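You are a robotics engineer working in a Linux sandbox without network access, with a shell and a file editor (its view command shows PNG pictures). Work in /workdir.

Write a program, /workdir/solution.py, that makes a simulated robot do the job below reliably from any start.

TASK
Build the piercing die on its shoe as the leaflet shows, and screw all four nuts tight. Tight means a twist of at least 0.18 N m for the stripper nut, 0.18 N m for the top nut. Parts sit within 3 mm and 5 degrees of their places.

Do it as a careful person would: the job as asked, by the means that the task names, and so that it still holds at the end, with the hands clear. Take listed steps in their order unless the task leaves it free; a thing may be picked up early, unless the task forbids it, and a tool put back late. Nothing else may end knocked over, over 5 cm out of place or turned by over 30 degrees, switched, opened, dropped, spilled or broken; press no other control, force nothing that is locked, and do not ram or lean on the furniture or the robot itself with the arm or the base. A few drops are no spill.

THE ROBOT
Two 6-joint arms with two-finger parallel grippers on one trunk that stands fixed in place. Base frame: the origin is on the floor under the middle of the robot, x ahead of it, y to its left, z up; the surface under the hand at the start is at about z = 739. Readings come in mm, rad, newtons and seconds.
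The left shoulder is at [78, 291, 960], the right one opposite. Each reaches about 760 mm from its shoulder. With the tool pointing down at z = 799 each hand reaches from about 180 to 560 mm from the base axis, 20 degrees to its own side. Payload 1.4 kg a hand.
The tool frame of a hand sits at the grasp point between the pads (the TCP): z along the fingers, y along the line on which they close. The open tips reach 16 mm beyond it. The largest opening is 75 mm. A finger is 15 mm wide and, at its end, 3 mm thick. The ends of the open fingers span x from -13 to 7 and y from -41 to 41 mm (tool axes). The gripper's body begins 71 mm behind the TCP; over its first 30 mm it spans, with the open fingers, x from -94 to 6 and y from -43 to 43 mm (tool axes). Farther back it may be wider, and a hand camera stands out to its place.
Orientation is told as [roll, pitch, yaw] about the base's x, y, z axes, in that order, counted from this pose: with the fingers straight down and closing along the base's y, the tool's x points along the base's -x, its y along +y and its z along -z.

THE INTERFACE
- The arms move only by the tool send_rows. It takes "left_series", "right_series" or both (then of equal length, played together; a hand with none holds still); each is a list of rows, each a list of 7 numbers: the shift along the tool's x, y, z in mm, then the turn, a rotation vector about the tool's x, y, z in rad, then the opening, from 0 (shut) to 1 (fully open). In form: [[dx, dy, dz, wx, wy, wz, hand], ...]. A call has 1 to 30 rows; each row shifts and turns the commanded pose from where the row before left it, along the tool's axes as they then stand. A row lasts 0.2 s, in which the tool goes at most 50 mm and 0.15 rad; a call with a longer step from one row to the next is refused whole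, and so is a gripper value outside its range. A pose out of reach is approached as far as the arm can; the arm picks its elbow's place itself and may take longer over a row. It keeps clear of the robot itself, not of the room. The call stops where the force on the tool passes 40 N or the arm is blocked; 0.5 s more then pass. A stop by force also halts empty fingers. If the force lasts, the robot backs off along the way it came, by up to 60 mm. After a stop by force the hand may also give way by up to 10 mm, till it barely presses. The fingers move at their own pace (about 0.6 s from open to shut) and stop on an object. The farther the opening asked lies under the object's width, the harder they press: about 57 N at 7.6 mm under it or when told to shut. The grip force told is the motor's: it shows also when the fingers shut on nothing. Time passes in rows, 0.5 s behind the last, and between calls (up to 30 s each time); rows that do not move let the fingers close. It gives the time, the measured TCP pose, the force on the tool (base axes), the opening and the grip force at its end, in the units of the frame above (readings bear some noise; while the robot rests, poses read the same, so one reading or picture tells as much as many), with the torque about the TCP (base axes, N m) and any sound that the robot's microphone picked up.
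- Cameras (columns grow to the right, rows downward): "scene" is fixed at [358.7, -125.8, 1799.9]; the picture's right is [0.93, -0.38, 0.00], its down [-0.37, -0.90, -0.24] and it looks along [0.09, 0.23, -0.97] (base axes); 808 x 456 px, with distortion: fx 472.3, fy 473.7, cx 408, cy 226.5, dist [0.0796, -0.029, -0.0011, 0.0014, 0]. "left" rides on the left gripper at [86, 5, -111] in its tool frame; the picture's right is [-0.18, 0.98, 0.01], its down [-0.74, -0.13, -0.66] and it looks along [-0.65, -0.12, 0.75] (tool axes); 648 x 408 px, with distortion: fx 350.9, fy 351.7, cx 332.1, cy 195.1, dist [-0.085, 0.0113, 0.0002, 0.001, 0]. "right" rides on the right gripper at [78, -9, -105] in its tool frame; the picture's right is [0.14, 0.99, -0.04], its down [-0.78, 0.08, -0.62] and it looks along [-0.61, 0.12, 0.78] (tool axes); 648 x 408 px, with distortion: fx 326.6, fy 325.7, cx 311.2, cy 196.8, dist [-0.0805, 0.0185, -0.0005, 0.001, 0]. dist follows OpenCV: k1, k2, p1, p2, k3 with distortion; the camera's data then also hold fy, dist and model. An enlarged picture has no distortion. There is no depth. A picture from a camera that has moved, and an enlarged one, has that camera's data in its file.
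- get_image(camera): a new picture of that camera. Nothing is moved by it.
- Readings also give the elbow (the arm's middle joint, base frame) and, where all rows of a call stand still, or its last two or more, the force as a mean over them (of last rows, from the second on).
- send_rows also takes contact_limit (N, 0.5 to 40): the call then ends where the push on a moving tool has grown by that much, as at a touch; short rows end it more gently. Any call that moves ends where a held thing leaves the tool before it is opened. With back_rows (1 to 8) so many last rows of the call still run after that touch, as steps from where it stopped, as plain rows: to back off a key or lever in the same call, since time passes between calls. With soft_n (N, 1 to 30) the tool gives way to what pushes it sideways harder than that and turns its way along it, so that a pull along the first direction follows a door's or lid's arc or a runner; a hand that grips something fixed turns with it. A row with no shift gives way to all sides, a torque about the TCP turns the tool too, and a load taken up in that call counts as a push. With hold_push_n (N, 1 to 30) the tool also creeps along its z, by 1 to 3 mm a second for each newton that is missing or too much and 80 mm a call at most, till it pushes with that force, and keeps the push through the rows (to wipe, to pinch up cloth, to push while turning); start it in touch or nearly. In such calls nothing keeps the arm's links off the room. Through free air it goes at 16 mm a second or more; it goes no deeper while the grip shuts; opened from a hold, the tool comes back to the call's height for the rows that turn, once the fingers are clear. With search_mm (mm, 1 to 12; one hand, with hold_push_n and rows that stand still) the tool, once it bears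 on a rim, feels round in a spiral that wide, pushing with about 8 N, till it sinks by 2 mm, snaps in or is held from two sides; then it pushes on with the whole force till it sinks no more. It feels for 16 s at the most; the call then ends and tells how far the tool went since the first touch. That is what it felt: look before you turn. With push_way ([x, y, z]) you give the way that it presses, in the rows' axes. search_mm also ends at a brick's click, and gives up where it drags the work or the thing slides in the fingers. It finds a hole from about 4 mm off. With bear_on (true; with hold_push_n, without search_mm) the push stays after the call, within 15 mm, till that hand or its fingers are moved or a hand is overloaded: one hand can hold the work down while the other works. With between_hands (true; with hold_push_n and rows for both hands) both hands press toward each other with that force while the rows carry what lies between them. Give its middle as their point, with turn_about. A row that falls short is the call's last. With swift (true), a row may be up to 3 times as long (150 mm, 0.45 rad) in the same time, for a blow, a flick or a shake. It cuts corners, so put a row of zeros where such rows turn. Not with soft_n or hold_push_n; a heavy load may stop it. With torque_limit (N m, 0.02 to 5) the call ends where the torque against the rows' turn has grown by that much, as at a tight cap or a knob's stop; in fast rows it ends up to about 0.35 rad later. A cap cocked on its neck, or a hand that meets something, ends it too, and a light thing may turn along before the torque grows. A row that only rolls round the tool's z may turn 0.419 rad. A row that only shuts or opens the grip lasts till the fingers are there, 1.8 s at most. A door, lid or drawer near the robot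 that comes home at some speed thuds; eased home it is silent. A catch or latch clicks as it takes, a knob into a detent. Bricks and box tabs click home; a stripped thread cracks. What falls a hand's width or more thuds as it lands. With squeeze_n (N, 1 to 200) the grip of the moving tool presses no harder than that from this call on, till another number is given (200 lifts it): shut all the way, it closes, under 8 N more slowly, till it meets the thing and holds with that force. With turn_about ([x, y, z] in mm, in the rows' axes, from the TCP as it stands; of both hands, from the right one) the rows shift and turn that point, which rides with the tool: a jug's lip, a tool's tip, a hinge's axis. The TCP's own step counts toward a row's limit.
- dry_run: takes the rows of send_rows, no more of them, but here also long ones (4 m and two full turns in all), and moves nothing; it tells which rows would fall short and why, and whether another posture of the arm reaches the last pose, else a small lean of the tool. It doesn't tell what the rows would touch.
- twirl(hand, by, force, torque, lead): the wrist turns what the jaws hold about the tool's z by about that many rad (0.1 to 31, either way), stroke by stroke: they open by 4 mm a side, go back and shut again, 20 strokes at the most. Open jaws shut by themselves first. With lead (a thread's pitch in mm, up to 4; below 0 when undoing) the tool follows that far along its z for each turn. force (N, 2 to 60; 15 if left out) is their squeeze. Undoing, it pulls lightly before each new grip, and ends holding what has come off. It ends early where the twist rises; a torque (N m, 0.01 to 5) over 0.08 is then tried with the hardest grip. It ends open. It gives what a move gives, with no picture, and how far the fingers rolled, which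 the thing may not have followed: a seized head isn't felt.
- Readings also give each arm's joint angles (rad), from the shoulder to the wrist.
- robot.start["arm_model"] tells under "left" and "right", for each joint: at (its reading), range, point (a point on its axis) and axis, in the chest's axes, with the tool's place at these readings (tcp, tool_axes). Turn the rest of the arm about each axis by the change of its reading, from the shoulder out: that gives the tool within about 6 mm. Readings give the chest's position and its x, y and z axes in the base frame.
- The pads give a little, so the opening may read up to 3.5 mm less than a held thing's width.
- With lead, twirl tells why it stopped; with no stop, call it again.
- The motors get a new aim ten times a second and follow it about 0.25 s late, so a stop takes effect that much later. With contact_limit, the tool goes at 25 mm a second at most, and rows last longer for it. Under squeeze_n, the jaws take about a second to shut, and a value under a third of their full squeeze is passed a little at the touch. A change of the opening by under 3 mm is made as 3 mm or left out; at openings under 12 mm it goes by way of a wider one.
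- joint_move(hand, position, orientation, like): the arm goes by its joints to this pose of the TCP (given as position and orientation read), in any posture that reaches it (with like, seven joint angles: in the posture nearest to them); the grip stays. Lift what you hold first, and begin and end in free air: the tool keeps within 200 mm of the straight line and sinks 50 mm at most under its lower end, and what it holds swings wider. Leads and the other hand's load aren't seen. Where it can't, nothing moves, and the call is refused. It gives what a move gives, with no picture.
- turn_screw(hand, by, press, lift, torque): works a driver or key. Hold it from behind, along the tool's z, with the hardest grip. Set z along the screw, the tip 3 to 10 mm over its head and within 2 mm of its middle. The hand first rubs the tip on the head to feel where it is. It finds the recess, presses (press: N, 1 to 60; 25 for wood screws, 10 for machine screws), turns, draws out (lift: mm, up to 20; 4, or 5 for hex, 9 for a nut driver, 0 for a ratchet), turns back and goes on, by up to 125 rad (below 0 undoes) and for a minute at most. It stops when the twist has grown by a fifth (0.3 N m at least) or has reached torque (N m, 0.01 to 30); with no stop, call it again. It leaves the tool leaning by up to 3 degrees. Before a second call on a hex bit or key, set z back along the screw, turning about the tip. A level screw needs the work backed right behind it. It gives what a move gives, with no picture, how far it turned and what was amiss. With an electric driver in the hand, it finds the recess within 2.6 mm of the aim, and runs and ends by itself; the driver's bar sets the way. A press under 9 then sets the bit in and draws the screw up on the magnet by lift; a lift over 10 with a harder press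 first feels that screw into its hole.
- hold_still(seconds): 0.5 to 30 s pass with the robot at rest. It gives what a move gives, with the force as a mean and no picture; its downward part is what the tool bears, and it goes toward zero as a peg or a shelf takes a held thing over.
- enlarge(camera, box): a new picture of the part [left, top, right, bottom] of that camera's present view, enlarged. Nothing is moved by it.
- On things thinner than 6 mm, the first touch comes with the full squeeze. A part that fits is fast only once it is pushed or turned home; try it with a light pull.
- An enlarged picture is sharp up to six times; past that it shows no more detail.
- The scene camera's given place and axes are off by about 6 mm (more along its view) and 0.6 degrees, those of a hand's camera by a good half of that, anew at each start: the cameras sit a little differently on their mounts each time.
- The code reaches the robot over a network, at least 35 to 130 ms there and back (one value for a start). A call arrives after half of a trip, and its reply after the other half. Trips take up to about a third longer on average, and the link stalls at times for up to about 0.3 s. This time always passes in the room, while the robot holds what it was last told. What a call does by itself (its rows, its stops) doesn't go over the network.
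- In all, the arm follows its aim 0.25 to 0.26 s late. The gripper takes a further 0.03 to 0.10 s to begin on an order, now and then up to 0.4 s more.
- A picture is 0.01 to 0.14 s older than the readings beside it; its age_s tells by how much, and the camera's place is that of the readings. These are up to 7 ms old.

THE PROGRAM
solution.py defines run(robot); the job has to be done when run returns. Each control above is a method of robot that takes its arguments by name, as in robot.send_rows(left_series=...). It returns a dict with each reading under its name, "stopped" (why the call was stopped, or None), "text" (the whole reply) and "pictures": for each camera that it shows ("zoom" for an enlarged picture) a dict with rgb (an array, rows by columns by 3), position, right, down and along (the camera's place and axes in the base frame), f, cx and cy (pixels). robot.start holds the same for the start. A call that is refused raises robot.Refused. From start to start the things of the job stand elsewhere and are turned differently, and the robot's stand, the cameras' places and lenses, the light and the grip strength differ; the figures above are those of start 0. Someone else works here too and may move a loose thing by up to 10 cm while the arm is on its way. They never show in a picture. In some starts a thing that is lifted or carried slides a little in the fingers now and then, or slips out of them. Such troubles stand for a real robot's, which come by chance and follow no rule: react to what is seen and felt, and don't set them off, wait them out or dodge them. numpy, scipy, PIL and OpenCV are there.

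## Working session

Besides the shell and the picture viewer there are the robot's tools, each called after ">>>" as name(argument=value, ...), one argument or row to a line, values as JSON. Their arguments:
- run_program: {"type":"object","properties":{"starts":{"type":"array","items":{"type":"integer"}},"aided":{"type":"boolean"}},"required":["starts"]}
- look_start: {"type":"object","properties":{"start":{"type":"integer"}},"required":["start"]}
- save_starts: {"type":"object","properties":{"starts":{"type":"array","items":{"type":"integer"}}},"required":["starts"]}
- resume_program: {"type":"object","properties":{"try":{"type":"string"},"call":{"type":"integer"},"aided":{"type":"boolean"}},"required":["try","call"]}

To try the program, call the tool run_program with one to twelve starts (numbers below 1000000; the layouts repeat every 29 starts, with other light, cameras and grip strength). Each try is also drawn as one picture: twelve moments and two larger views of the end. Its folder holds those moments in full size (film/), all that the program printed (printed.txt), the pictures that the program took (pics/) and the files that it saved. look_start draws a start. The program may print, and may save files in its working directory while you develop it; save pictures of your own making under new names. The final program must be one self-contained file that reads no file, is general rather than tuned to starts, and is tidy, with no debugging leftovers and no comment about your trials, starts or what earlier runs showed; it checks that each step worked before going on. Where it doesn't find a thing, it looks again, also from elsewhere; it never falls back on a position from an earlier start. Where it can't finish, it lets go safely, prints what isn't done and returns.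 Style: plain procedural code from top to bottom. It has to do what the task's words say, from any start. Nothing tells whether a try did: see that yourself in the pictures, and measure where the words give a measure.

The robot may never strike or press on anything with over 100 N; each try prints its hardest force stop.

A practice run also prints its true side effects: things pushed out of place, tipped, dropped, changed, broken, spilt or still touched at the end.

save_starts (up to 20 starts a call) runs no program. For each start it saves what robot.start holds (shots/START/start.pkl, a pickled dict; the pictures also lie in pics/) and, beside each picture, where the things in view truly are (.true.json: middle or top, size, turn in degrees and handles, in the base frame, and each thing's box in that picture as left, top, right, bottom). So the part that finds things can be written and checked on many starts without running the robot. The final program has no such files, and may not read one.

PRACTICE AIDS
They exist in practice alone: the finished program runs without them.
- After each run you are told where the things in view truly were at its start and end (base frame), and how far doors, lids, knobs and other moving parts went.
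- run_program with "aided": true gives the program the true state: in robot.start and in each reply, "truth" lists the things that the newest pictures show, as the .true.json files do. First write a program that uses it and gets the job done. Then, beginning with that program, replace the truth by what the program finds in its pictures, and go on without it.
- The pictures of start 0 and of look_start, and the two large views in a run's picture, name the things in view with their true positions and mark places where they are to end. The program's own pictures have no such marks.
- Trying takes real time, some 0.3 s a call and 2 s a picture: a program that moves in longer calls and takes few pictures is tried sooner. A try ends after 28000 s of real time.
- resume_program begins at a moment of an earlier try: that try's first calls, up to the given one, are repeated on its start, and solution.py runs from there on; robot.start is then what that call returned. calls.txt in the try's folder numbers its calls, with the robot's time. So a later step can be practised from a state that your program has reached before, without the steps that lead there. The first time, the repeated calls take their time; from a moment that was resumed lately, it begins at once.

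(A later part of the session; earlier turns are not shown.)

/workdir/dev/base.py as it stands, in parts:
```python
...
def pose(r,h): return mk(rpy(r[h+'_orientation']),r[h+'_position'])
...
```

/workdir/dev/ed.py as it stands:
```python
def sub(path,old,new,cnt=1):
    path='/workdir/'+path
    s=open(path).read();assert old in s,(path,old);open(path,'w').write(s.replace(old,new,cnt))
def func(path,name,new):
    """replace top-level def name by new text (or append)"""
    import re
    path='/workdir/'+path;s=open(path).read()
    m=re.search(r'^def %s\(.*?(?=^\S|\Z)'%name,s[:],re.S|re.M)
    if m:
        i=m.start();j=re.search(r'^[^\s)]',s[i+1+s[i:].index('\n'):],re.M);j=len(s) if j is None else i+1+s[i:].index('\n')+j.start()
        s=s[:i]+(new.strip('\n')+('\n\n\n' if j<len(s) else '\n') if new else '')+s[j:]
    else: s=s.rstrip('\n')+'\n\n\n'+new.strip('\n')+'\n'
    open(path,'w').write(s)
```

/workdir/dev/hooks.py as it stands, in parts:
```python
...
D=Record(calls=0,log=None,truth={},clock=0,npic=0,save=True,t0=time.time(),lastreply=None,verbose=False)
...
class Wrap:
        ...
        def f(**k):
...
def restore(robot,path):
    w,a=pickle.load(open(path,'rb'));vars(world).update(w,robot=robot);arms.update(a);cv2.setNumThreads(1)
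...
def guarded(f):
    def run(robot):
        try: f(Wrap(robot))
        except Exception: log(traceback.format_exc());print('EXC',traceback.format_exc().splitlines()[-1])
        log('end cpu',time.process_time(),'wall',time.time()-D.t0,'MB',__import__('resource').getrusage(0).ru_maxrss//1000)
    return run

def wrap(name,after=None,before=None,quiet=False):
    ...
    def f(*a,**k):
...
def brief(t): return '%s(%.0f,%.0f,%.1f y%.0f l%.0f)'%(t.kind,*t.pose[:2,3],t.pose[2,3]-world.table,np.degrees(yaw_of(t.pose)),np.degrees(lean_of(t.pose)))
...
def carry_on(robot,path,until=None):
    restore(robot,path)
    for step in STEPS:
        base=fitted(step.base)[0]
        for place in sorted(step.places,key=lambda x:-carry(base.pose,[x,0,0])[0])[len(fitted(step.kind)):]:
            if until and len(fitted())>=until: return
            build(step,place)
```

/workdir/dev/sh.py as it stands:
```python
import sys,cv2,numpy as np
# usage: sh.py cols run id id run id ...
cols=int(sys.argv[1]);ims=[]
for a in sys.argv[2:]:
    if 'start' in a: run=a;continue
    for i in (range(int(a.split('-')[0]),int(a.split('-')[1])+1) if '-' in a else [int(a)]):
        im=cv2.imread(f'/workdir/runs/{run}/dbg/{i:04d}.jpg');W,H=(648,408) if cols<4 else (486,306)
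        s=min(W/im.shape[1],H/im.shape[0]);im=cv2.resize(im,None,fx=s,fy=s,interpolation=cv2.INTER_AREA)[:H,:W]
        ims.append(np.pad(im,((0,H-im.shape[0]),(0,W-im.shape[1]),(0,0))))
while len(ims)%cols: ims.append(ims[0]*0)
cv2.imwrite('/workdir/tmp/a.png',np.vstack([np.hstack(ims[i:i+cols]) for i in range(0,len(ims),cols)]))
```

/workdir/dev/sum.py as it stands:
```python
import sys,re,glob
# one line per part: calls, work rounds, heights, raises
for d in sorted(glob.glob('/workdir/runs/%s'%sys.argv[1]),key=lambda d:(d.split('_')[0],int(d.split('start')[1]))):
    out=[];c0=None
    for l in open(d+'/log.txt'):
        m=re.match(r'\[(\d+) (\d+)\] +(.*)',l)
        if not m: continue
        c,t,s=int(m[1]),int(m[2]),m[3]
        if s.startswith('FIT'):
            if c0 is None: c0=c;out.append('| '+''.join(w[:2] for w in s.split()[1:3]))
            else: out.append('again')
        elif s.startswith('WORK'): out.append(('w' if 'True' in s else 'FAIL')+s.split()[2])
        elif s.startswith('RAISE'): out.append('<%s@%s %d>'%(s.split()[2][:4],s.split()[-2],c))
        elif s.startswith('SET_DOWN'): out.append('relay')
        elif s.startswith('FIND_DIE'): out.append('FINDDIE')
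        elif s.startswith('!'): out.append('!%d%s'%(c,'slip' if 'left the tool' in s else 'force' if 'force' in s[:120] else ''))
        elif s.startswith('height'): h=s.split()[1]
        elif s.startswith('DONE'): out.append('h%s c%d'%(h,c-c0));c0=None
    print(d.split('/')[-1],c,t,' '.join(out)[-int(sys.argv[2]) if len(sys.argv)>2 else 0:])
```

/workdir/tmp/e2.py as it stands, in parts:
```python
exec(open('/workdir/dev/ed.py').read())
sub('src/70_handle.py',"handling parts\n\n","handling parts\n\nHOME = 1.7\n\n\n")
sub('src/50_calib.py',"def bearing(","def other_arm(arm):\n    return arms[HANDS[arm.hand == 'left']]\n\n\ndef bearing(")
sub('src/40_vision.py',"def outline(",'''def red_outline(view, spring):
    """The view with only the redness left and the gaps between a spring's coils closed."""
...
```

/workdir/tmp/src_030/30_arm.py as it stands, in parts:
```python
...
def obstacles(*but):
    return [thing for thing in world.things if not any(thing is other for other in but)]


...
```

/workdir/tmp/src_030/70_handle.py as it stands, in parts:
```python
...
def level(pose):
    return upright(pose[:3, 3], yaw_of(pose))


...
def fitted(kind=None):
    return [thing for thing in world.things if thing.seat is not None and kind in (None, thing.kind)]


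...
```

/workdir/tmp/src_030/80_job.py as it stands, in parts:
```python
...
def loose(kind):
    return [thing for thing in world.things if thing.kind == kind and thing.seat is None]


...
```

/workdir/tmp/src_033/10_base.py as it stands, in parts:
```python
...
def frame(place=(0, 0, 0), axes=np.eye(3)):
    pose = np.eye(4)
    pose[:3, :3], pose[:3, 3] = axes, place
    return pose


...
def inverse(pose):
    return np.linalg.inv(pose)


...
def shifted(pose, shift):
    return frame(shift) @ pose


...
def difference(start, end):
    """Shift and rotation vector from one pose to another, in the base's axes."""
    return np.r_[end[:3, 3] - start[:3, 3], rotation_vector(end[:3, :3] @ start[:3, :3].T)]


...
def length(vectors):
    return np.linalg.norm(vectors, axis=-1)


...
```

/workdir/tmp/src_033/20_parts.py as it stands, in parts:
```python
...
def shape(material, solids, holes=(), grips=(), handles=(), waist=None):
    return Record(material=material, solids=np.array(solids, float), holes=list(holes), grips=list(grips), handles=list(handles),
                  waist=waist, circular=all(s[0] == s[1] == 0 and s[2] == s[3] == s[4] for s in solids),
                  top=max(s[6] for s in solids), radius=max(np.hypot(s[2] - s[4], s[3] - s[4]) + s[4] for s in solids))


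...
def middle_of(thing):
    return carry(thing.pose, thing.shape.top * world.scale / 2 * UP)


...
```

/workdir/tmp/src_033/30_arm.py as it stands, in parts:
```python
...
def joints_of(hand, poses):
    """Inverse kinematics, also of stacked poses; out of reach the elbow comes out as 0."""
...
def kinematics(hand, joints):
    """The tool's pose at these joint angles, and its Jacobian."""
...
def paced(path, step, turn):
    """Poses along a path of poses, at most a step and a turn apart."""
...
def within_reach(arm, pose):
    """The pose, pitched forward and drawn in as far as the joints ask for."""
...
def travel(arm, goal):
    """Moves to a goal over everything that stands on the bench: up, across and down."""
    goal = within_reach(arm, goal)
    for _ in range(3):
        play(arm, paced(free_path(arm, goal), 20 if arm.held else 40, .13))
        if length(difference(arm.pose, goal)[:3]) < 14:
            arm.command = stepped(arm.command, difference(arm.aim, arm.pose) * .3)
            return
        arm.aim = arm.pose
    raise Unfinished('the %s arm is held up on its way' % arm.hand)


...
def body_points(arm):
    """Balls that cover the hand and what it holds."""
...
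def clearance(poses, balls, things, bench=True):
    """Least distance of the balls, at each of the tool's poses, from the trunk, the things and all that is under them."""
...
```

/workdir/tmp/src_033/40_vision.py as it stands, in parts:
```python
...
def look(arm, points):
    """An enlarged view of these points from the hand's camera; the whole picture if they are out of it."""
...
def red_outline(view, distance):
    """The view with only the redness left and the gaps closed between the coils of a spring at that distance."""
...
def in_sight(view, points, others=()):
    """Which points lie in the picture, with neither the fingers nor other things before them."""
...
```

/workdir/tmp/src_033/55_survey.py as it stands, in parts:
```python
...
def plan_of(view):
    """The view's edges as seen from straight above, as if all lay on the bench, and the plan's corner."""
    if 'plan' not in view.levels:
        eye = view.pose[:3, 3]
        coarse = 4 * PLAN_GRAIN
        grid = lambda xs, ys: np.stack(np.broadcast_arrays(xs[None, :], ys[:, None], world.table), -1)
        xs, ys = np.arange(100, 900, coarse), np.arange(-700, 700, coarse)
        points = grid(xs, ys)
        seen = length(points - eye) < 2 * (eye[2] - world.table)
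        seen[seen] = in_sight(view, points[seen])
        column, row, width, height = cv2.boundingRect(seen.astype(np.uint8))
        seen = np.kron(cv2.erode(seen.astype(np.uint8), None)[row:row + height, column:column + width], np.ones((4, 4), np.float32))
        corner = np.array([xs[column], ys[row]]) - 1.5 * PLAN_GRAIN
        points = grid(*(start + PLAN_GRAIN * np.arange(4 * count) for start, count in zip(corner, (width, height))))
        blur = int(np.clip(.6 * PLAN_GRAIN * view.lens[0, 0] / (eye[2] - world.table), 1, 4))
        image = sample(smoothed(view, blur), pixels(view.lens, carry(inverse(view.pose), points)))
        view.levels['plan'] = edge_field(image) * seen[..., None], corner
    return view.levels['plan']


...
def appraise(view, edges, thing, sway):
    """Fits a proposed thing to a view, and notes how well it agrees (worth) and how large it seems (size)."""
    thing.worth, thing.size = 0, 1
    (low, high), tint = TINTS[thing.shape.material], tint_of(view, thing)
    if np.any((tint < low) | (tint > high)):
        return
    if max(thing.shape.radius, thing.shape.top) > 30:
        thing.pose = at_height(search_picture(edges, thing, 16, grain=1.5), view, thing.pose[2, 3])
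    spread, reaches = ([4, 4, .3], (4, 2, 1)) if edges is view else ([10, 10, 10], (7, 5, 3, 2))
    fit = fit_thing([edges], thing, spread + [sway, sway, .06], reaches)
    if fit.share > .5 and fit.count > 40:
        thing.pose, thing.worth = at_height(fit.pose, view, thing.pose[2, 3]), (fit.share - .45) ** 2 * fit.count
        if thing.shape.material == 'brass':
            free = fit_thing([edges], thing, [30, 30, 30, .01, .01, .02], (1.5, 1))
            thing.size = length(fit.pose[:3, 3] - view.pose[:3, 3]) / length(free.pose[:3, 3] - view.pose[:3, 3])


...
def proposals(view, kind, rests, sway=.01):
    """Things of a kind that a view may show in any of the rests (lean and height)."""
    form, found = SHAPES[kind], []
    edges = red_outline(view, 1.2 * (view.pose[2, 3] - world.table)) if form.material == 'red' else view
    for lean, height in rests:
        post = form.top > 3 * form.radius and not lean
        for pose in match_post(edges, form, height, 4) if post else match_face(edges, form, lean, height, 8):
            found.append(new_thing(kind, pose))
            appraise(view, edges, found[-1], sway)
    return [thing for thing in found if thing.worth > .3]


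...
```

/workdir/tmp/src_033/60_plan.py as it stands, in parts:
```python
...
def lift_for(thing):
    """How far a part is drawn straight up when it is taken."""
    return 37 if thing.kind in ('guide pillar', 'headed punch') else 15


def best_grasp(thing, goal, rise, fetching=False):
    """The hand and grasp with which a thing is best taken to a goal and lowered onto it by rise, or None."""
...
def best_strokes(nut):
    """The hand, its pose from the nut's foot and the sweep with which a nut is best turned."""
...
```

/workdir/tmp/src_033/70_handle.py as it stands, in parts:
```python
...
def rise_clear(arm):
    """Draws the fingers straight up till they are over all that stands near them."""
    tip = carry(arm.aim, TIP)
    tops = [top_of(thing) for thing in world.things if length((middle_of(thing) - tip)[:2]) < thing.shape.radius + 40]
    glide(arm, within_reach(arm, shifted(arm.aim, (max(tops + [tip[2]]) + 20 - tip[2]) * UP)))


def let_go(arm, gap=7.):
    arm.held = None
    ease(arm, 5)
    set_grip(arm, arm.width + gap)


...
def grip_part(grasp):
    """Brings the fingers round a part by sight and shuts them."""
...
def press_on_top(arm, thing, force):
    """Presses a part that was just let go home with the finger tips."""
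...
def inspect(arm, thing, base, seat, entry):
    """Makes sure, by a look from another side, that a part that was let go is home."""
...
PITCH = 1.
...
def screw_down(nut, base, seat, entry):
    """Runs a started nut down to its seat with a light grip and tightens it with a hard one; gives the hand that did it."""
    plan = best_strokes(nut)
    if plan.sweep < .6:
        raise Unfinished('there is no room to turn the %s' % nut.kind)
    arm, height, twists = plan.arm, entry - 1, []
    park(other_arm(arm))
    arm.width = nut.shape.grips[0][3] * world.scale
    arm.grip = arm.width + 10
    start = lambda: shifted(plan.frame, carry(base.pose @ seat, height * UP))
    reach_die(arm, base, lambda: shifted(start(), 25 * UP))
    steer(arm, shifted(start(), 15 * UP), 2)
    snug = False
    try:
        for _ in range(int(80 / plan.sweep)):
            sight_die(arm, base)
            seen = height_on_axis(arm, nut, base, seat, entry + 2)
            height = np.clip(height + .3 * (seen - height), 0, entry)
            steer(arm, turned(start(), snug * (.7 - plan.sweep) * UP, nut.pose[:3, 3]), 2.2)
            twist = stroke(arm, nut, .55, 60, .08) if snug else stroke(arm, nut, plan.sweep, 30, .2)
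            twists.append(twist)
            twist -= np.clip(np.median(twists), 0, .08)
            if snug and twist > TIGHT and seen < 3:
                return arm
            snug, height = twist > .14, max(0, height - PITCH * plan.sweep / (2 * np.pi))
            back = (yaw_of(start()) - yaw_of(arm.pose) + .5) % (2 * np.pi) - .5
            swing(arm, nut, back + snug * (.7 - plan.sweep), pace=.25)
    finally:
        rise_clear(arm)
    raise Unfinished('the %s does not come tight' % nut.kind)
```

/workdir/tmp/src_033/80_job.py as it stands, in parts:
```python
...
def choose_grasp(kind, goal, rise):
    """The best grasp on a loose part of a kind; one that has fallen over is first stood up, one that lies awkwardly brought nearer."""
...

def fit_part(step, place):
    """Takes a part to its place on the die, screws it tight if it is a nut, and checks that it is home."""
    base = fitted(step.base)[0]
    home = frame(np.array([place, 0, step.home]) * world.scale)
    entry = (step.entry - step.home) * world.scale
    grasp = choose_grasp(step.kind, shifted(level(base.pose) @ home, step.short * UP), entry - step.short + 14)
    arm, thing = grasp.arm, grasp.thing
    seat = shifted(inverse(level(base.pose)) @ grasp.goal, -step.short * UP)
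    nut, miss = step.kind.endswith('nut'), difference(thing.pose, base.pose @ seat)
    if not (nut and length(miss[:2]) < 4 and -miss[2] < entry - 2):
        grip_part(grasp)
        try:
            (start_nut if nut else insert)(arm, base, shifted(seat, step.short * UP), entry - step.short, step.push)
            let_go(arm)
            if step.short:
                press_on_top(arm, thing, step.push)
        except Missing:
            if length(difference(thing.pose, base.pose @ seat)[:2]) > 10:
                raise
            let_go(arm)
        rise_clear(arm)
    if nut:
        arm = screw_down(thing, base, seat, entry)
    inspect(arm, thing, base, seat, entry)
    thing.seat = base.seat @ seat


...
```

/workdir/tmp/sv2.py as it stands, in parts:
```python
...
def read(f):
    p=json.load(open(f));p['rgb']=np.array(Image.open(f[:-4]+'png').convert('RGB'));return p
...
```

```bash
cd /workdir && cat > tmp/e1.py <<'E'
exec(open('/workdir/dev/ed.py').read())
func('src/40_vision.py','look_at','''
def prepared(view, kind, distance):
    """The view made fit for finding the edges of a thing at that distance, without a spring's coils or a nut's knurls."""
    if SHAPES[kind].material == 'red':
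        return red_outline(view, distance)
    shrink = distance / view.lens[0, 0] / .7
    if not kind.endswith('nut') or shrink > .9:
        return view
    lens = view.lens * [[shrink], [shrink], [1]] + np.outer([1, 1, 0], UP) * (shrink - 1) / 2
    rgb = cv2.resize(view.rgb, None, fx=shrink, fy=shrink, interpolation=cv2.INTER_AREA)
    return Record(**{**vars(view), 'rgb': rgb, 'lens': lens, 'levels': {}})


def look_at(arm, thing, points):
    view = look(arm, points)
    return prepared(view, thing.kind, length(middle_of(thing) - view.pose[:3, 3]))
''')
sub('src/55_survey.py',"edges = red_outline(view, 1.2 * (view.pose[2, 3] - world.table)) if form.material == 'red' else view","edges = prepared(view, kind, 1.2 * (view.pose[2, 3] - world.table))")
sub('src/55_survey.py',"([4, 4, .3], (4, 2, 1)) if edges is view else ([10, 10, 10], (7, 5, 3, 2))","([10, 10, 10], (7, 5, 3, 2)) if thing.shape.material == 'red' else ([4, 4, .3], (4, 2, 1))")
func('src/80_job.py','fit_part','''
def place_part(step, base, home, entry):
    """Takes a part to its place on the die and lets go; gives the hand, the part and its seat."""
    grasp = choose_grasp(step.kind, shifted(level(base.pose) @ home, step.short * UP), entry - step.short + 14)
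    arm, thing, goal = grasp.arm, grasp.thing, inverse(level(base.pose)) @ grasp.goal
    grip_part(grasp)
    try:
        (start_nut if step.kind.endswith('nut') else insert)(arm, base, goal, entry - step.short, step.push)
        let_go(arm)
        if step.short:
            press_on_top(arm, thing, step.push)
    except Missing:
        if length(difference(thing.pose, base.pose @ goal)[:2]) > 10:
            raise
        let_go(arm)
    rise_clear(arm)
    return arm, thing, shifted(goal, -step.short * UP)


def fit_part(step, place):
    """Puts a part in its place, screws it tight if it is a nut, and checks that it is home."""
    base, nut = fitted(step.base)[0], step.kind.endswith('nut')
    home = frame(np.array([place, 0, step.home]) * world.scale)
    entry = (step.entry - step.home) * world.scale
    on_stud = [thing for thing in loose(step.kind) if nut and length(difference(thing.pose, base.pose @ home)[:2]) < 11]
    arm, thing, seat = (None, on_stud[0], home) if on_stud else place_part(step, base, home, entry)
    if nut:
        arm = screw_down(thing, base, seat, entry)
    inspect(arm, thing, base, seat, entry)
    thing.seat = base.seat @ seat
''')
sub('src/70_handle.py',"    plan = best_strokes(nut)\n","    nut.pose = shifted(base.pose @ seat, (entry - 1) * UP)\n    plan = best_strokes(nut)\n")
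E
python3 tmp/e1.py; f(){ echo "== $1"; awk -F'[][ ]' "\$2>=$2 && \$2<=$3" runs/$1/log.txt | grep -E "stroke|height|RAISE|started|travel" | cut -c1-$4; }; f 033_start5 335 603 100 | awk '/height/{printf "h%s ",$4;next} /stroke/{printf "[%s %s %s] ",$4,$5,$7;next} {print}'; f 033_start9 395 490 100 | awk '/height/{printf "h%s ",$4;next} /stroke/{printf "[%s %s %s] ",$4,$5,$7;next} {print}'
```

```text
== 033_start5
[347 417]   nut started
[350 424]    travel left (492,87,838 y90 t5) miss [ 2.7 -1.   0.1  0.1 -0.5  0. ]
h6.81 [4.01 30 0.060] h6.16 [4.01 30 0.060] h5.75 [4.01 30 0.020] h5.36 [4.01 30 0.030] h4.61 [4.01 30 0.070] h3.88 [4.01 30 0.090] h3.65 [4.01 30 0.010] h2.61 [4.01 30 0.050] h2.14 [4.01 30 0.020] h1.32 [4.01 30 0.000] h0.79 [4.01 30 0.190] h0.4 [4.01 30 0.180] h0.01 [4.01 30 0.200] h0.33 [4.01 30 0.170] h0.28 [4.01 30 0.180] h0.5 [4.01 30 0.180] h0.27 [4.01 30 0.180] h1.05 [4.01 30 0.190] h0.35 [4.01 30 0.190] [496 689] RAISE screw_down Unfinished the stripper nut does not come tight at screw_down 384
[497 694]    travel left (493,85,837 y-50 t5) miss [-1.6  0.   1.6 -0.2  0.3  0.2]
h0.03 [1.57 30 0.190] h0.2 [1.57 30 0.160] h0.15 [1.57 30 0.180] h0.2 [1.57 30 0.200] h0.12 [1.57 30 0.200] h0.63 [1.57 30 0.150] h0.28 [1.57 30 0.150] h0.65 [1.57 30 0.160] h0.3 [1.57 30 0.200] h0.16 [1.57 30 0.180] h0.15 [1.57 30 0.150] h0.31 [1.57 30 0.170] h0.2 [1.57 30 0.250] h-0.06 [0.55 60 0.430] [601 821]    travel left (499,81,853 y-80 t20) miss [-0.1  1.2 -0.4  0.1  0.1 -0.4]
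h-0.84 == 033_start9
[409 522]   nut started
[412 528]    travel right (270,-430,960 y-29 t9) miss [-0.5 -0.7  0.2 -0.2  0.2 -0.1]
[413 532]    travel left (445,2,828 y80 t5) miss [-0.7 -2.  -0.2 -0.2  0.  -0.5]
h5.15 [4.01 30 0.050] h4.75 [4.01 30 0.050] h3.99 [4.01 30 0.040] h3.24 [4.01 30 0.070] h2.59 [4.01 30 0.030] h1.87 [4.01 30 0.110] h1.16 [4.01 30 0.040] h0.57 [4.01 30 0.240] h-0.37 [0.55 60 0.490] [482 650]    travel left (449,-4,844 y-90 t20) miss [-1.7  0.3  0.   0.1 -0.2 -0.4]
h-0.64 [485 655]    travel left (270,430,960 y29 t9) miss [-1.1 -0.  -0.2  0.1  0.1  0.1]
[486 660]    travel right (491,-141,791 y110 t0) miss [-2.2 -0.4  1.4  0.3  0.  -0.3]
```

```bash
cd /workdir && cat > tmp/e2.py <<'E'
exec(open('/workdir/dev/ed.py').read())
sub('src/70_handle.py',"range(int(80 / plan.sweep))","range(int(60 / plan.sweep) + 14)")
sub('src/70_handle.py',"""            snug, height = twist > .14, max(0, height - PITCH * plan.sweep / (2 * np.pi))
""","""            height = max(0, height - (not snug) * PITCH * plan.sweep / (2 * np.pi))
            snug = twist > .1 or seen < 1 and not snug
""")
E
python3 tmp/e2.py; cat > solution.py <<'E'
SRC='/workdir/src'
exec(open('/workdir/dev/hooks.py').read())
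D.limit=400
def where(robot,kind):
    r=robot.get_image(camera='scene');tr=r['truth']
    tr=tr if isinstance(tr,list) else sum(tr.values(),[])
    print('%.2f'%D.clock,[(t['centre'],t.get('size'),t.get('tilt')) for t in tr if t['name']==kind])
def exp(robot):
    restore(robot,'/workdir/runs/033_start17/state_survey.pkl')
    try: fit_part(STEPS[0],12)
    except Missing as m:
        print(brief(m.args[0]),D.lastreply['text'][:300],D.lastreply.get('heard'))
        for i in range(6):
            where(robot,'die button');time.sleep(.15*i)
run=guarded(exp)
E
```

```text
(no output)
```

>>> resume_program(
  try="033_start17",
  call=103,
  aided=true,
)

```text
start 17: the program ran to its end; ended at 178 s after 19 calls; force stops 0; side effects: none; picture: runs/034_start17/film.png
truly, at the start (base frame, mm): die shoe middle [566.0, -8.0, 757.0], turned 86.0 degrees; stripper plate middle [419.0, -225.0, 754.0], turned -7.0 degrees; punch plate middle [649.0, -75.0, 750.0], turned -96.0 degrees; backing plate middle [575.0, 169.0, 743.0], turned -63.0 degrees; die button middle [345.0, 112.0, 741.0], turned -92.0 degrees; strip guide middle [428.0, 204.0, 739.0], turned -156.0 degrees; guide pillar middle [676.0, 218.0, 788.0], turned 57.0 degrees; die spring middle [517.0, 230.0, 758.0], turned 76.0 degrees; headed punch middle [616.0, -234.0, 771.0], turned -144.0 degrees; die button middle [533.0, -137.0, 741.0], turned -97.0 degrees; strip guide middle [514.0, -260.0, 739.0], turned 178.0 degrees; guide pillar middle [666.0, 165.0, 788.0], turned 70.0 degrees; die spring middle [336.0, -147.0, 758.0], turned -145.0 degrees; headed punch middle [612.0, -284.0, 771.0], turned -66.0 degrees; stripper nut middle [470.0, 344.0, 740.0], turned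 89.0 degrees; top nut middle [401.0, 132.0, 740.0], turned 130.0 degrees
truly, at the end (base frame, mm): die shoe middle [566.0, -8.0, 757.0], turned 86.0 degrees; stripper plate middle [419.0, -225.0, 754.0], turned -7.0 degrees; punch plate middle [649.0, -75.0, 750.0], turned -96.0 degrees; backing plate middle [575.0, 169.0, 743.0], turned -63.0 degrees; die button middle [331.0, 98.0, 743.0], turned -47.0 degrees; strip guide middle [428.0, 204.0, 739.0], turned -156.0 degrees; guide pillar middle [676.0, 218.0, 788.0], turned 57.0 degrees; die spring middle [517.0, 230.0, 758.0], turned 76.0 degrees; headed punch middle [616.0, -234.0, 771.0], turned -144.0 degrees; die button middle [533.0, -137.0, 741.0], turned -97.0 degrees; strip guide middle [514.0, -260.0, 739.0], turned 178.0 degrees; guide pillar middle [666.0, 165.0, 788.0], turned 70.0 degrees; die spring middle [336.0, -147.0, 758.0], turned -145.0 degrees; headed punch middle [612.0, -284.0, 771.0], turned -66.0 degrees; stripper nut middle [470.0, 344.0, 740.0], turned 89.0 degrees; top nut middle [401.0, 132.0, 740.0], turned 130.0 degrees
die button(372,115,76.6 y-2 l0) clock: 175.8
left_position: [275.7, 419.2, 958.7]
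left_orientation: [-0.038, -0.174, 0.583]
left_contact_force: [-0.4, -0.4, -0.3]
left_ft_torque: [0.03, 0.02, 0.0]
left_opening: 75.1
left_finger_force: 0.0
left_joint angles: [-0.534, -0.091, 0.0, 1.983, 1.073, 1.541, 0.047]
left_elbow: [57.0, 298.1 None
175.80 [([331.0, 98.0, 743.0], [20.0, 20.0, 16.0], 90), ([533.0, -137.0, 741.0], [20.0, 20.0, 16.0], 0)]
175.80 [([331.0, 98.0, 743.0], [20.0, 20.0, 16.0], 90), ([533.0, -137.0, 741.0], [20.0, 20.0, 16.0], 0)]
175.80 [([331.0, 98.0, 743.0], [20.0, 20.0, 16.0], 90), ([533.0, -137.0, 741.0], [20.0, 20.0, 16.0], 0)]
175.80 [([331.0, 98.0, 743.0], [20.0, 20.0, 16.0], 90), ([533.0, -137.0, 741.0], [20.0, 20.0, 16.0], 0)]
175.80 [([331.0, 98.0, 743.0], [20.0, 20.0, 16.0], 90), ([533.0, -137.0, 741.0], [20.0, 20.0, 16.0], 0)]
175.80 [([331.0, 98.0, 743.0], [20.0, 20.0, 16.0], 90), ([533.0, -137.0, 741.0], [20.0, 20.0, 16.0], 0)]
```

```bash
cd /workdir && cat > tmp/e3.py <<'E'
exec(open('/workdir/dev/ed.py').read())
func('src/30_arm.py','free_path','''
def free_path(arm, goal):
    """Poses on the way to a goal. A part is carried only as high as the things under it ask for, so that it cannot fall far."""
    ends = np.array([within_reach(arm, arm.aim), goal])
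    first, last = joints_of(arm.hand, ends)
    line = np.array([kinematics(arm.hand, joints)[0] for joints in np.linspace(first, last, 3 + int(abs(last - first).max() / .04))])
    away = length(line[:, None, :3, 3] - ends[:, :3, 3]).min(1) + 60 * length(line[:, None, :3, 1] - ends[:, :3, 1]).min(1)
    margins, heights = np.minimum(20 if arm.held else 25, .5 * away - 2), np.maximum(line[:, 2, 3], ends[:, 2, 3].min())
    raised = lambda index, height: within_reach(arm, shifted(line[index], (height - line[index, 2, 3]) * UP))
    balls, things, low = body_points(arm), obstacles(arm.held), np.arange(1, len(line) - 1)
    while len(low) and heights.max() < world.table + 330:
        lack = margins[low] - clearance(np.array([raised(index, heights[index]) for index in low]), balls, things)
        low = low[lack > 0]
        heights[low] += np.maximum(lack[lack > 0], 6)
    marks = np.r_[0, np.cumsum(length(np.diff(line[:, :2, 3], axis=0)))]
    heights = (heights - bool(arm.held) * np.maximum(abs(marks[:, None] - marks) - 12, 0)).max(1)
    up, down = ([raised(index, height) for height in np.arange(line[index, 2, 3], heights[index], 20)] for index in (0, -1))
    return [arm.aim] + up + [raised(*entry) for entry in enumerate(heights)] + down[::-1]
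''')
E
python3 tmp/e3.py; cat > tmp/fp.py <<'E'
SRC='/workdir/src'
exec(open('/workdir/dev/hooks.py').read())
log=print
import re
exec(re.search(r'def free_path.*?\n\n\n',open('/workdir/tmp/src_033/30_arm.py').read(),re.S)[0].replace('free_path','old_path'))
for s,n in((17,'survey'),(0,3),(1,5),(3,6)):
    restore(None,'/workdir/runs/033_start%d/state_%s.pkl'%(s,n))
    for step in STEPS[:7]:
        if not loose(step.kind): continue
        home=frame(np.array([step.places[0],0,step.home])*world.scale);entry=step.entry-step.home
        g=best_grasp(loose(step.kind)[0],level(world.shoe.pose)@home,entry+14)
        if not g: continue
        arm=g.arm;arm.held,arm.hold,arm.opening,arm.grip=g.thing,inverse(g.frame),g.width,0
        arm.aim=shifted(g.thing.pose@g.frame,lift_for(g.thing)*UP);goal=shifted(g.goal@g.frame,(entry+18)*UP)
        for f in(old_path,free_path):
            t=time.time();P=np.array(paced(f(arm,within_reach(arm,goal)),20,.13));t=time.time()-t
            r=clearance(P,body_points(arm),obstacles(g.thing))
            print(s,step.kind[:9],'%.2f'%t,len(P),'min room %.0f'%r[3:-3].min(),(P@arm.hold)[::2,2,3].round().astype(int)-int(world.table))
        arm.held=None
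E
python3 tmp/fp.py | cut -c1-150 | head -30
```

```text
17 die butto 0.04 19 min room 78 [23 58 95 95 95 95 95 95 64 40]
17 die butto 0.03 14 min room 25 [23 48 59 75 76 73 48]
17 strip gui 0.03 20 min room 26 [23 58 75 75 75 75 75 75 75 74]
17 strip gui 0.03 17 min room 23 [15 28 37 41 48 70 72 61 67]
17 stripper  0.04 21 min room 85 [39 74 92 94 94 95 94 93 92 90 67]
17 stripper  0.04 17 min room 22 [31 31 47 51 66 81 79 74 67]
17 stripper  0.02 14 min room 31 [23 58 75 75 75 75 75]
17 stripper  0.01 11 min room 20 [17 31 44 60 60 67]
17 guide pil 0.03 21 min room 84 [ 53  89 129 141 142 142 141 140 104  64  40]
17 guide pil 0.02 16 min room 24 [ 53  89 119 127 113  85  56  41]
17 die sprin 0.01 13 min room 36 [ 23  43  57  72  88 105 114]
17 die sprin 0.01 13 min room 25 [ 20  38  50  68  88 108 114]
0 strip gui 0.04 25 min room 15 [23 55 56 56 57 58 59 60 62 64 66 68 69]
0 strip gui 0.03 23 min room 24 [20 23 26 30 35 39 45 60 73 77 76 69]
0 stripper  0.04 20 min room 42 [39 75 91 91 90 90 90 91 91 77]
0 stripper  0.04 17 min room 24 [32 45 57 71 74 81 81 75 69]
0 stripper  0.02 9 min room 28 [23 56 61 66 69]
0 stripper  0.01 9 min room 26 [22 46 60 71 69]
0 guide pil 0.04 26 min room 85 [ 53  88 127 143 143 143 143 143 143 143 124  85  51]
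0 guide pil 0.02 20 min room 22 [ 53  89 120 118  95  66  43  43  49  43]
0 die sprin 0.01 11 min room 30 [ 19  35  55  77 101 117]
0 die sprin 0.01 11 min room 46 [ 23  40  60  84 111 117]
0 punch pla 0.01 10 min room 32 [ 23  48  70  92 112]
0 punch pla 0.01 10 min room 32 [ 23  46  71  96 117]
1 stripper  0.02 13 min room 25 [39 72 77 80 79 76 68]
1 stripper  0.02 11 min room 23 [35 43 57 76 77 68]
1 stripper  0.02 21 min room 22 [23 38 41 45 49 52 56 59 63 66 68]
1 stripper  0.02 20 min room 23 [20 25 31 36 41 47 53 59 69 68]
1 guide pil 0.05 22 min room 83 [ 54  88 127 141 141 141 141 141 122  83  48]
1 guide pil 0.04 16 min room 25 [ 54  89 121 128 127 102  74  49]
```

```bash
cd /workdir && cat > tmp/e3.py <<'E'
exec(open('/workdir/dev/ed.py').read())
func('src/30_arm.py','free_path','''
def free_path(arm, goal):
    """Poses on the way to a goal. A part is carried only as high as the things under it ask for, so that it cannot fall far."""
    ends, balls, things = np.array([within_reach(arm, arm.aim), goal]), body_points(arm), obstacles(arm.held)
    first, last = joints_of(arm.hand, ends)
    line = np.array([kinematics(arm.hand, joints)[0] for joints in np.linspace(first, last, 3 + int(abs(last - first).max() / .04))])
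    raised = lambda index, height: within_reach(arm, shifted(line[index], (height - line[index, 2, 3]) * UP))
    away = length(line[:, None, :3, 3] - ends[:, :3, 3]) + 60 * length(line[:, None, :3, 1] - ends[:, :3, 1])
    margins = np.minimum((np.maximum(clearance(ends, balls, things) - 1, 6) + .5 * away).min(1), 20 if arm.held else 28)
    heights, low = np.maximum(line[:, 2, 3], ends[:, 2, 3].min()), np.arange(len(line))
    while len(low) and heights.max() < world.table + 330:
        lack = margins[low] - clearance(np.array([raised(index, heights[index]) for index in low]), balls, things)
        low = low[lack > 0]
        heights[low] += np.maximum(lack[lack > 0], 6)
    marks = np.r_[0, np.cumsum(length(np.diff(line[:, :2, 3], axis=0)))]
    heights = (heights - bool(arm.held) * np.maximum(abs(marks[:, None] - marks) - 15, 0)).max(1)
    up, down = ([raised(index, height) for height in np.arange(line[index, 2, 3], heights[index], 20)] for index in (0, -1))
    return [arm.aim] + up + [raised(*entry) for entry in enumerate(heights)] + down[::-1]
''')
E
python3 tmp/e3.py;python3 tmp/fp.py | cut -c1-150 | awk 'NR%2==0'
cat > solution.py <<'E'
SRC='/workdir/src'
exec(open('/workdir/dev/hooks.py').read())
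D.limit=900
def where(robot,kind):
    r=robot.get_image(camera='scene');tr=r['truth']
    tr=tr if isinstance(tr,list) else sum(tr.values(),[])
    log('TRUTH',[(t['centre'],t.get('tilt')) for t in tr if t['name']==kind])
wrap('seek',None,lambda kind,lost:where(world.robot,kind))
run=guarded(lambda robot:carry_on(robot,'/workdir/runs/033_start17/state_survey.pkl',6))
E
```

```text
17 die butto 0.03 15 min room 25 [23 49 57 75 76 75 63 40]
17 strip gui 0.03 18 min room 24 [21 28 36 40 47 66 75 71 73]
17 stripper  0.04 18 min room 20 [35 37 48 51 64 80 80 76 75]
17 stripper  0.01 12 min room 19 [18 32 43 58 71 71]
17 guide pil 0.02 17 min room 25 [ 53  87 119 127 123  96  69  47  40]
17 die sprin 0.01 13 min room 29 [ 23  37  49  68  89 109 114]
0 strip gui 0.03 24 min room 26 [23 26 27 30 35 39 44 58 72 77 77 76]
0 stripper  0.04 17 min room 25 [37 45 56 72 76 81 81 81 69]
0 stripper  0.02 9 min room 28 [23 48 66 77 69]
0 guide pil 0.03 21 min room 22 [ 53  88 117 118 102  74  47  43  44  49  43]
0 die sprin 0.02 12 min room 28 [ 23  40  53  76 100 117]
0 punch pla 0.01 11 min room 28 [ 22  47  64  88 112 117]
1 stripper  0.02 12 min room 24 [39 42 55 72 79 73]
1 stripper  0.02 20 min room 23 [24 26 31 36 42 48 53 59 71 73]
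1 guide pil 0.05 16 min room 26 [ 54  90 123 129 128 104  75  49]
1 die sprin 0.02 17 min room 28 [ 23  27  37  48  61  76  93 110 115]
1 punch pla 0.01 11 min room 33 [ 23  47  71  93 111 117]
3 stripper  0.04 29 min room 24 [23 31 40 47 50 51 52 54 58 64 67 73 77 77 69]
3 guide pil 0.02 12 min room 23 [53 68 57 41 47 47]
3 die sprin 0.01 14 min room 25 [ 23  42  66  72  86 103 116]
3 punch pla 0.01 10 min room 34 [ 23  51  77 102 118]
```

>>> resume_program(
  try="033_start17",
  call=103,
  aided=true,
)

```text
start 17: the program ran to its end; ended at 437 s after 183 calls; force stops 0; side effects: none; picture: runs/035_start17/film.png
truly, at the start (base frame, mm): die shoe middle [566.0, -8.0, 757.0], turned 86.0 degrees; stripper plate middle [419.0, -225.0, 754.0], turned -7.0 degrees; punch plate middle [649.0, -75.0, 750.0], turned -96.0 degrees; backing plate middle [575.0, 169.0, 743.0], turned -63.0 degrees; die button middle [345.0, 112.0, 741.0], turned -92.0 degrees; strip guide middle [428.0, 204.0, 739.0], turned -156.0 degrees; guide pillar middle [676.0, 218.0, 788.0], turned 57.0 degrees; die spring middle [517.0, 230.0, 758.0], turned 76.0 degrees; headed punch middle [616.0, -234.0, 771.0], turned -144.0 degrees; die button middle [533.0, -137.0, 741.0], turned -97.0 degrees; strip guide middle [514.0, -260.0, 739.0], turned 178.0 degrees; guide pillar middle [666.0, 165.0, 788.0], turned 70.0 degrees; die spring middle [336.0, -147.0, 758.0], turned -145.0 degrees; headed punch middle [612.0, -284.0, 771.0], turned -66.0 degrees; stripper nut middle [470.0, 344.0, 740.0], turned 89.0 degrees; top nut middle [401.0, 132.0, 740.0], turned 130.0 degrees
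truly, at the end (base frame, mm): die shoe middle [566.0, -8.0, 757.0], turned 86.0 degrees; stripper plate middle [419.0, -225.0, 754.0], turned -7.0 degrees; punch plate middle [649.0, -75.0, 750.0], turned -96.0 degrees; backing plate middle [575.0, 169.0, 743.0], turned -63.0 degrees; die button middle [567.0, 4.0, 755.0], turned -104.0 degrees; strip guide middle [569.0, 28.0, 761.0], turned -94.0 degrees; guide pillar middle [676.0, 218.0, 788.0], turned 57.0 degrees; die spring middle [517.0, 230.0, 758.0], turned 76.0 degrees; headed punch middle [616.0, -234.0, 771.0], turned -144.0 degrees; die button middle [565.0, -20.0, 755.0], turned -9.0 degrees; strip guide middle [560.0, -324.0, 739.0], turned 178.0 degrees; guide pillar middle [666.0, 165.0, 788.0], turned 70.0 degrees; die spring middle [336.0, -147.0, 758.0], turned -145.0 degrees; headed punch middle [612.0, -284.0, 771.0], turned -66.0 degrees; stripper nut middle [470.0, 344.0, 740.0], turned 89.0 degrees; top nut middle [401.0, 132.0, 740.0], turned 130.0 degrees
EXC
```

```bash
cd /workdir && python3 dev/sum.py '035*'; grep -E "TRUTH|SEEK|GRIP|RAISE|  !" runs/035_start17/log.txt | cut -c1-170 | head -50
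```

```text
035_start17 183 436 | dibu w26 h0.06 c54 | dibu w13 h-0.14 c39 | stgu w18 h0.05 c38 | stgu <Miss@locate 134>
[0 0] GRIP die button(345,119,-0.0 y-0 l0) right cost 6.42 take (343,115,748 y60 t30) give (569,12,765 y46 t30)
[54 226] GRIP die button(535,-127,-0.0 y0 l0) right cost 6.48 take (531,-125,748 y-30 t30) give (567,-11,763 y56 t30)
[93 276] GRIP strip guide(425,214,0.0 y23 l0) left cost 11.52 take (423,218,742 y-67 t25) give (570,42,760 y-4 t25)
[131 327] GRIP strip guide(519,-247,0.0 y-0 l0) right cost 12.0 take (519,-243,742 y-90 t30) give (562,-31,763 y-4 t30)
[134 337] RAISE grip_part Missing strip guide at locate 61
[135 337] TRUTH [([569.0, 28.0, 761.0], 0), ([560.0, -324.0, 739.0], 0)]
[135 337] SEEK strip guide strip guide(519,-247,0.0 y-0 l0)
```

```bash
cd /workdir && awk -F'[][ ]' '$2>=131' runs/035_start17/log.txt | grep -v "lying \[\]" | cut -c1-150 | (head -24; echo ...; tail -22)
```

```text
[131 327]    height 0.05 70
[131 327] DONE strip guide 36 wall 286
[131 327] CHECKPOINT 4 call 131
[131 327] FIT strip guide -36
[131 327] GRIP strip guide(519,-247,0.0 y-0 l0) right cost 12.0 take (519,-243,742 y-90 t30) give (562,-31,763 y-4 t30)
[132 332]    travel left (270,430,952 y29 t9) miss [ 2.1 -1.9 -1.2  0.1 -0.1  0. ]
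[133 337]    travel right (519,-243,778 y-90 t30) miss [-0.8  2.8 -1.9  0.7  0.3  0.7]
[134 337]    fit [71] strip guide share 0.06 130 d [13.74 -6.12 11.36 -0.   -0.    2.64]
[134 337]    fit [72] strip guide share 0.08 125 d [ 14.72 -10.67   9.18  -0.    -0.     0.5 ]
[134 337]    fit [73] strip guide share 0.06 130 d [14.4  -8.41  9.94 -0.   -0.    2.51]
[134 337] RAISE grip_part Missing strip guide at locate 61
[135 337] TRUTH [([569.0, 28.0, 761.0], 0), ([560.0, -324.0, 739.0], 0)]
[135 337] SEEK strip guide strip guide(519,-247,0.0 y-0 l0)
[136 341]    travel right (477,-262,887 y-0 t10) miss [-1.2  0.4 -2.   0.2 -0.2 -0.2]
[137 341] cand strip guide (565,-311,0.0 y-1 l1) w10 s1.000
[137 341] lying ['strip guide(565,-311,0.0 y-1 l1)'] 74
[138 348]    travel right (564,-315,794 y-40 t20) miss [-1.6  0.   0.3  0.2 -0.1  0.4]
[139 348] cand strip guide (565,-308,0.0 y2 l6) w2 s1.000
[139 348] lying ['strip guide(565,-308,0.0 y2 l6)'] 75
[140 351]    travel right (571,-263,887 y-0 t20) miss [ 0.6  1.  -2.9 -0.1  0.2 -0.3]
[142 355]    travel right (513,-152,887 y10 t15) miss [-0.2 -0.6 -1.5 -0.3 -0.1 -0.2]
[143 355] cand strip guide (570,-311,0.0 y0 l2) w22 s1.000 (573,35,21.2 y87 l1) w7 s1.000
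[143 355] lying ['strip guide(570,-311,0.0 y0 l2)'] 77
[144 361]    travel right (569,-315,794 y-30 t20) miss [-0.1  0.3  0.9  0.   0.1  0.4]
...
```

```bash
cd /workdir && tail -22 runs/035_start17/log.txt | cut -c1-170; python3 dev/sh.py 3 035_start17 74 75 77
```

```text
    for thing in lying_about(look(arm, box_corners(guess, 25)), kind, middle, lost, .1)[:1]:
                 ~~~~~~~~~~~^^^^^^^^^^^^^^^^^^^^^^^^^^^^^^^^^^^^^^^^^^^^^^^^^^^^^^^^^^^
  File "<string>", line 84, in f
  File "/workdir/src/55_survey.py", line 284, in lying_about
    for thing in merged(proposals(view, kind, [(lean, height) for lean in leans for height in heights], sway)):
                        ~~~~~~~~~^^^^^^^^^^^^^^^^^^^^^^^^^^^^^^^^^^^^^^^^^^^^^^^^^^^^^^^^^^^^^^^^^^^^^^^^^^^^
  File "<string>", line 84, in f
  File "/workdir/src/55_survey.py", line 129, in proposals
    for pose in match_post(edges, form, height, 4) if post else match_face(edges, form, lean, height, 8):
                                                                ~~~~~~~~~~^^^^^^^^^^^^^^^^^^^^^^^^^^^^^^
  File "/workdir/src/55_survey.py", line 45, in match_face
    field, corner = plan_of(view)
                    ~~~~~~~^^^^^^
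  File "/workdir/src/55_survey.py", line 22, in plan_of
    image = sample(smoothed(view, blur), pixels(view.lens, carry(inverse(view.pose), points)))
  File "/workdir/src/40_vision.py", line 34, in sample
    return cv2.remap(image, places.astype(np.float32), None, cv2.INTER_LINEAR, borderMode=cv2.BORDER_REPLICATE)
           ~~~~~~~~~^^^^^^^^^^^^^^^^^^^^^^^^^^^^^^^^^^^^^^^^^^^^^^^^^^^^^^^^^^^^^^^^^^^^^^^^^^^^^^^^^^^^^^^^^^^
cv2.error: OpenCV(4.12.0) /io/opencv/modules/imgproc/src/imgwarp.cpp:1703: error: (-215:Assertion failed) !_map1.empty() in function 'remap'


[183 436] end cpu 32.52 wall 404.65 MB 237
```

View /workdir/tmp/a.png

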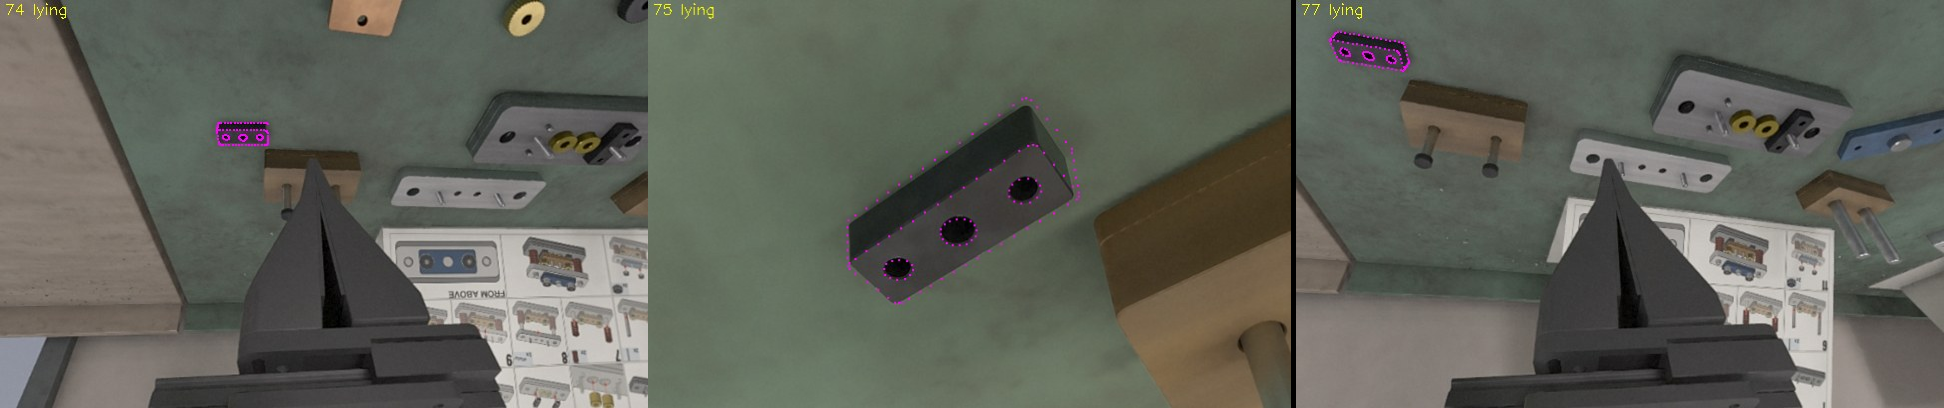

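```bash
cd /workdir && cat > tmp/e4.py <<'E'
exec(open('/workdir/dev/ed.py').read())
sub('src/55_survey.py',"([4, 4, .3], (4, 2, 1))","([4, 4, 30 * sway], (4, 2, 1))")
sub('src/55_survey.py',"""        seen[seen] = in_sight(view, points[seen])
""","""        seen[seen] = in_sight(view, points[seen])
        seen[:8, :8] |= not seen.any()
""")
E
python3 tmp/e4.py; cat >> dev/hooks.py <<'E'
def where(kind):
    tr=world.robot.r.get_image(camera='scene').get('truth',[]);D.calls+=1
    tr=tr if isinstance(tr,list) else sum(tr.values(),[])
    log('TRUTH',kind,[(t['centre'],t.get('tilt')) for t in tr if t['name']==kind])
wrap('seek',None,lambda kind,lost:where(kind))
E
cat > solution.py <<'E'
SRC='/workdir/tmp/src_036'
exec(open('/workdir/dev/hooks.py').read())
D.limit=3000
_build=build
def build(step,place):
    if step.kind not in('die button','stripper nut') and not fitted('top nut'): _build(step,place)
run=guarded(job)
E
cp -r src tmp/src_036
```

```text
(no output)
```

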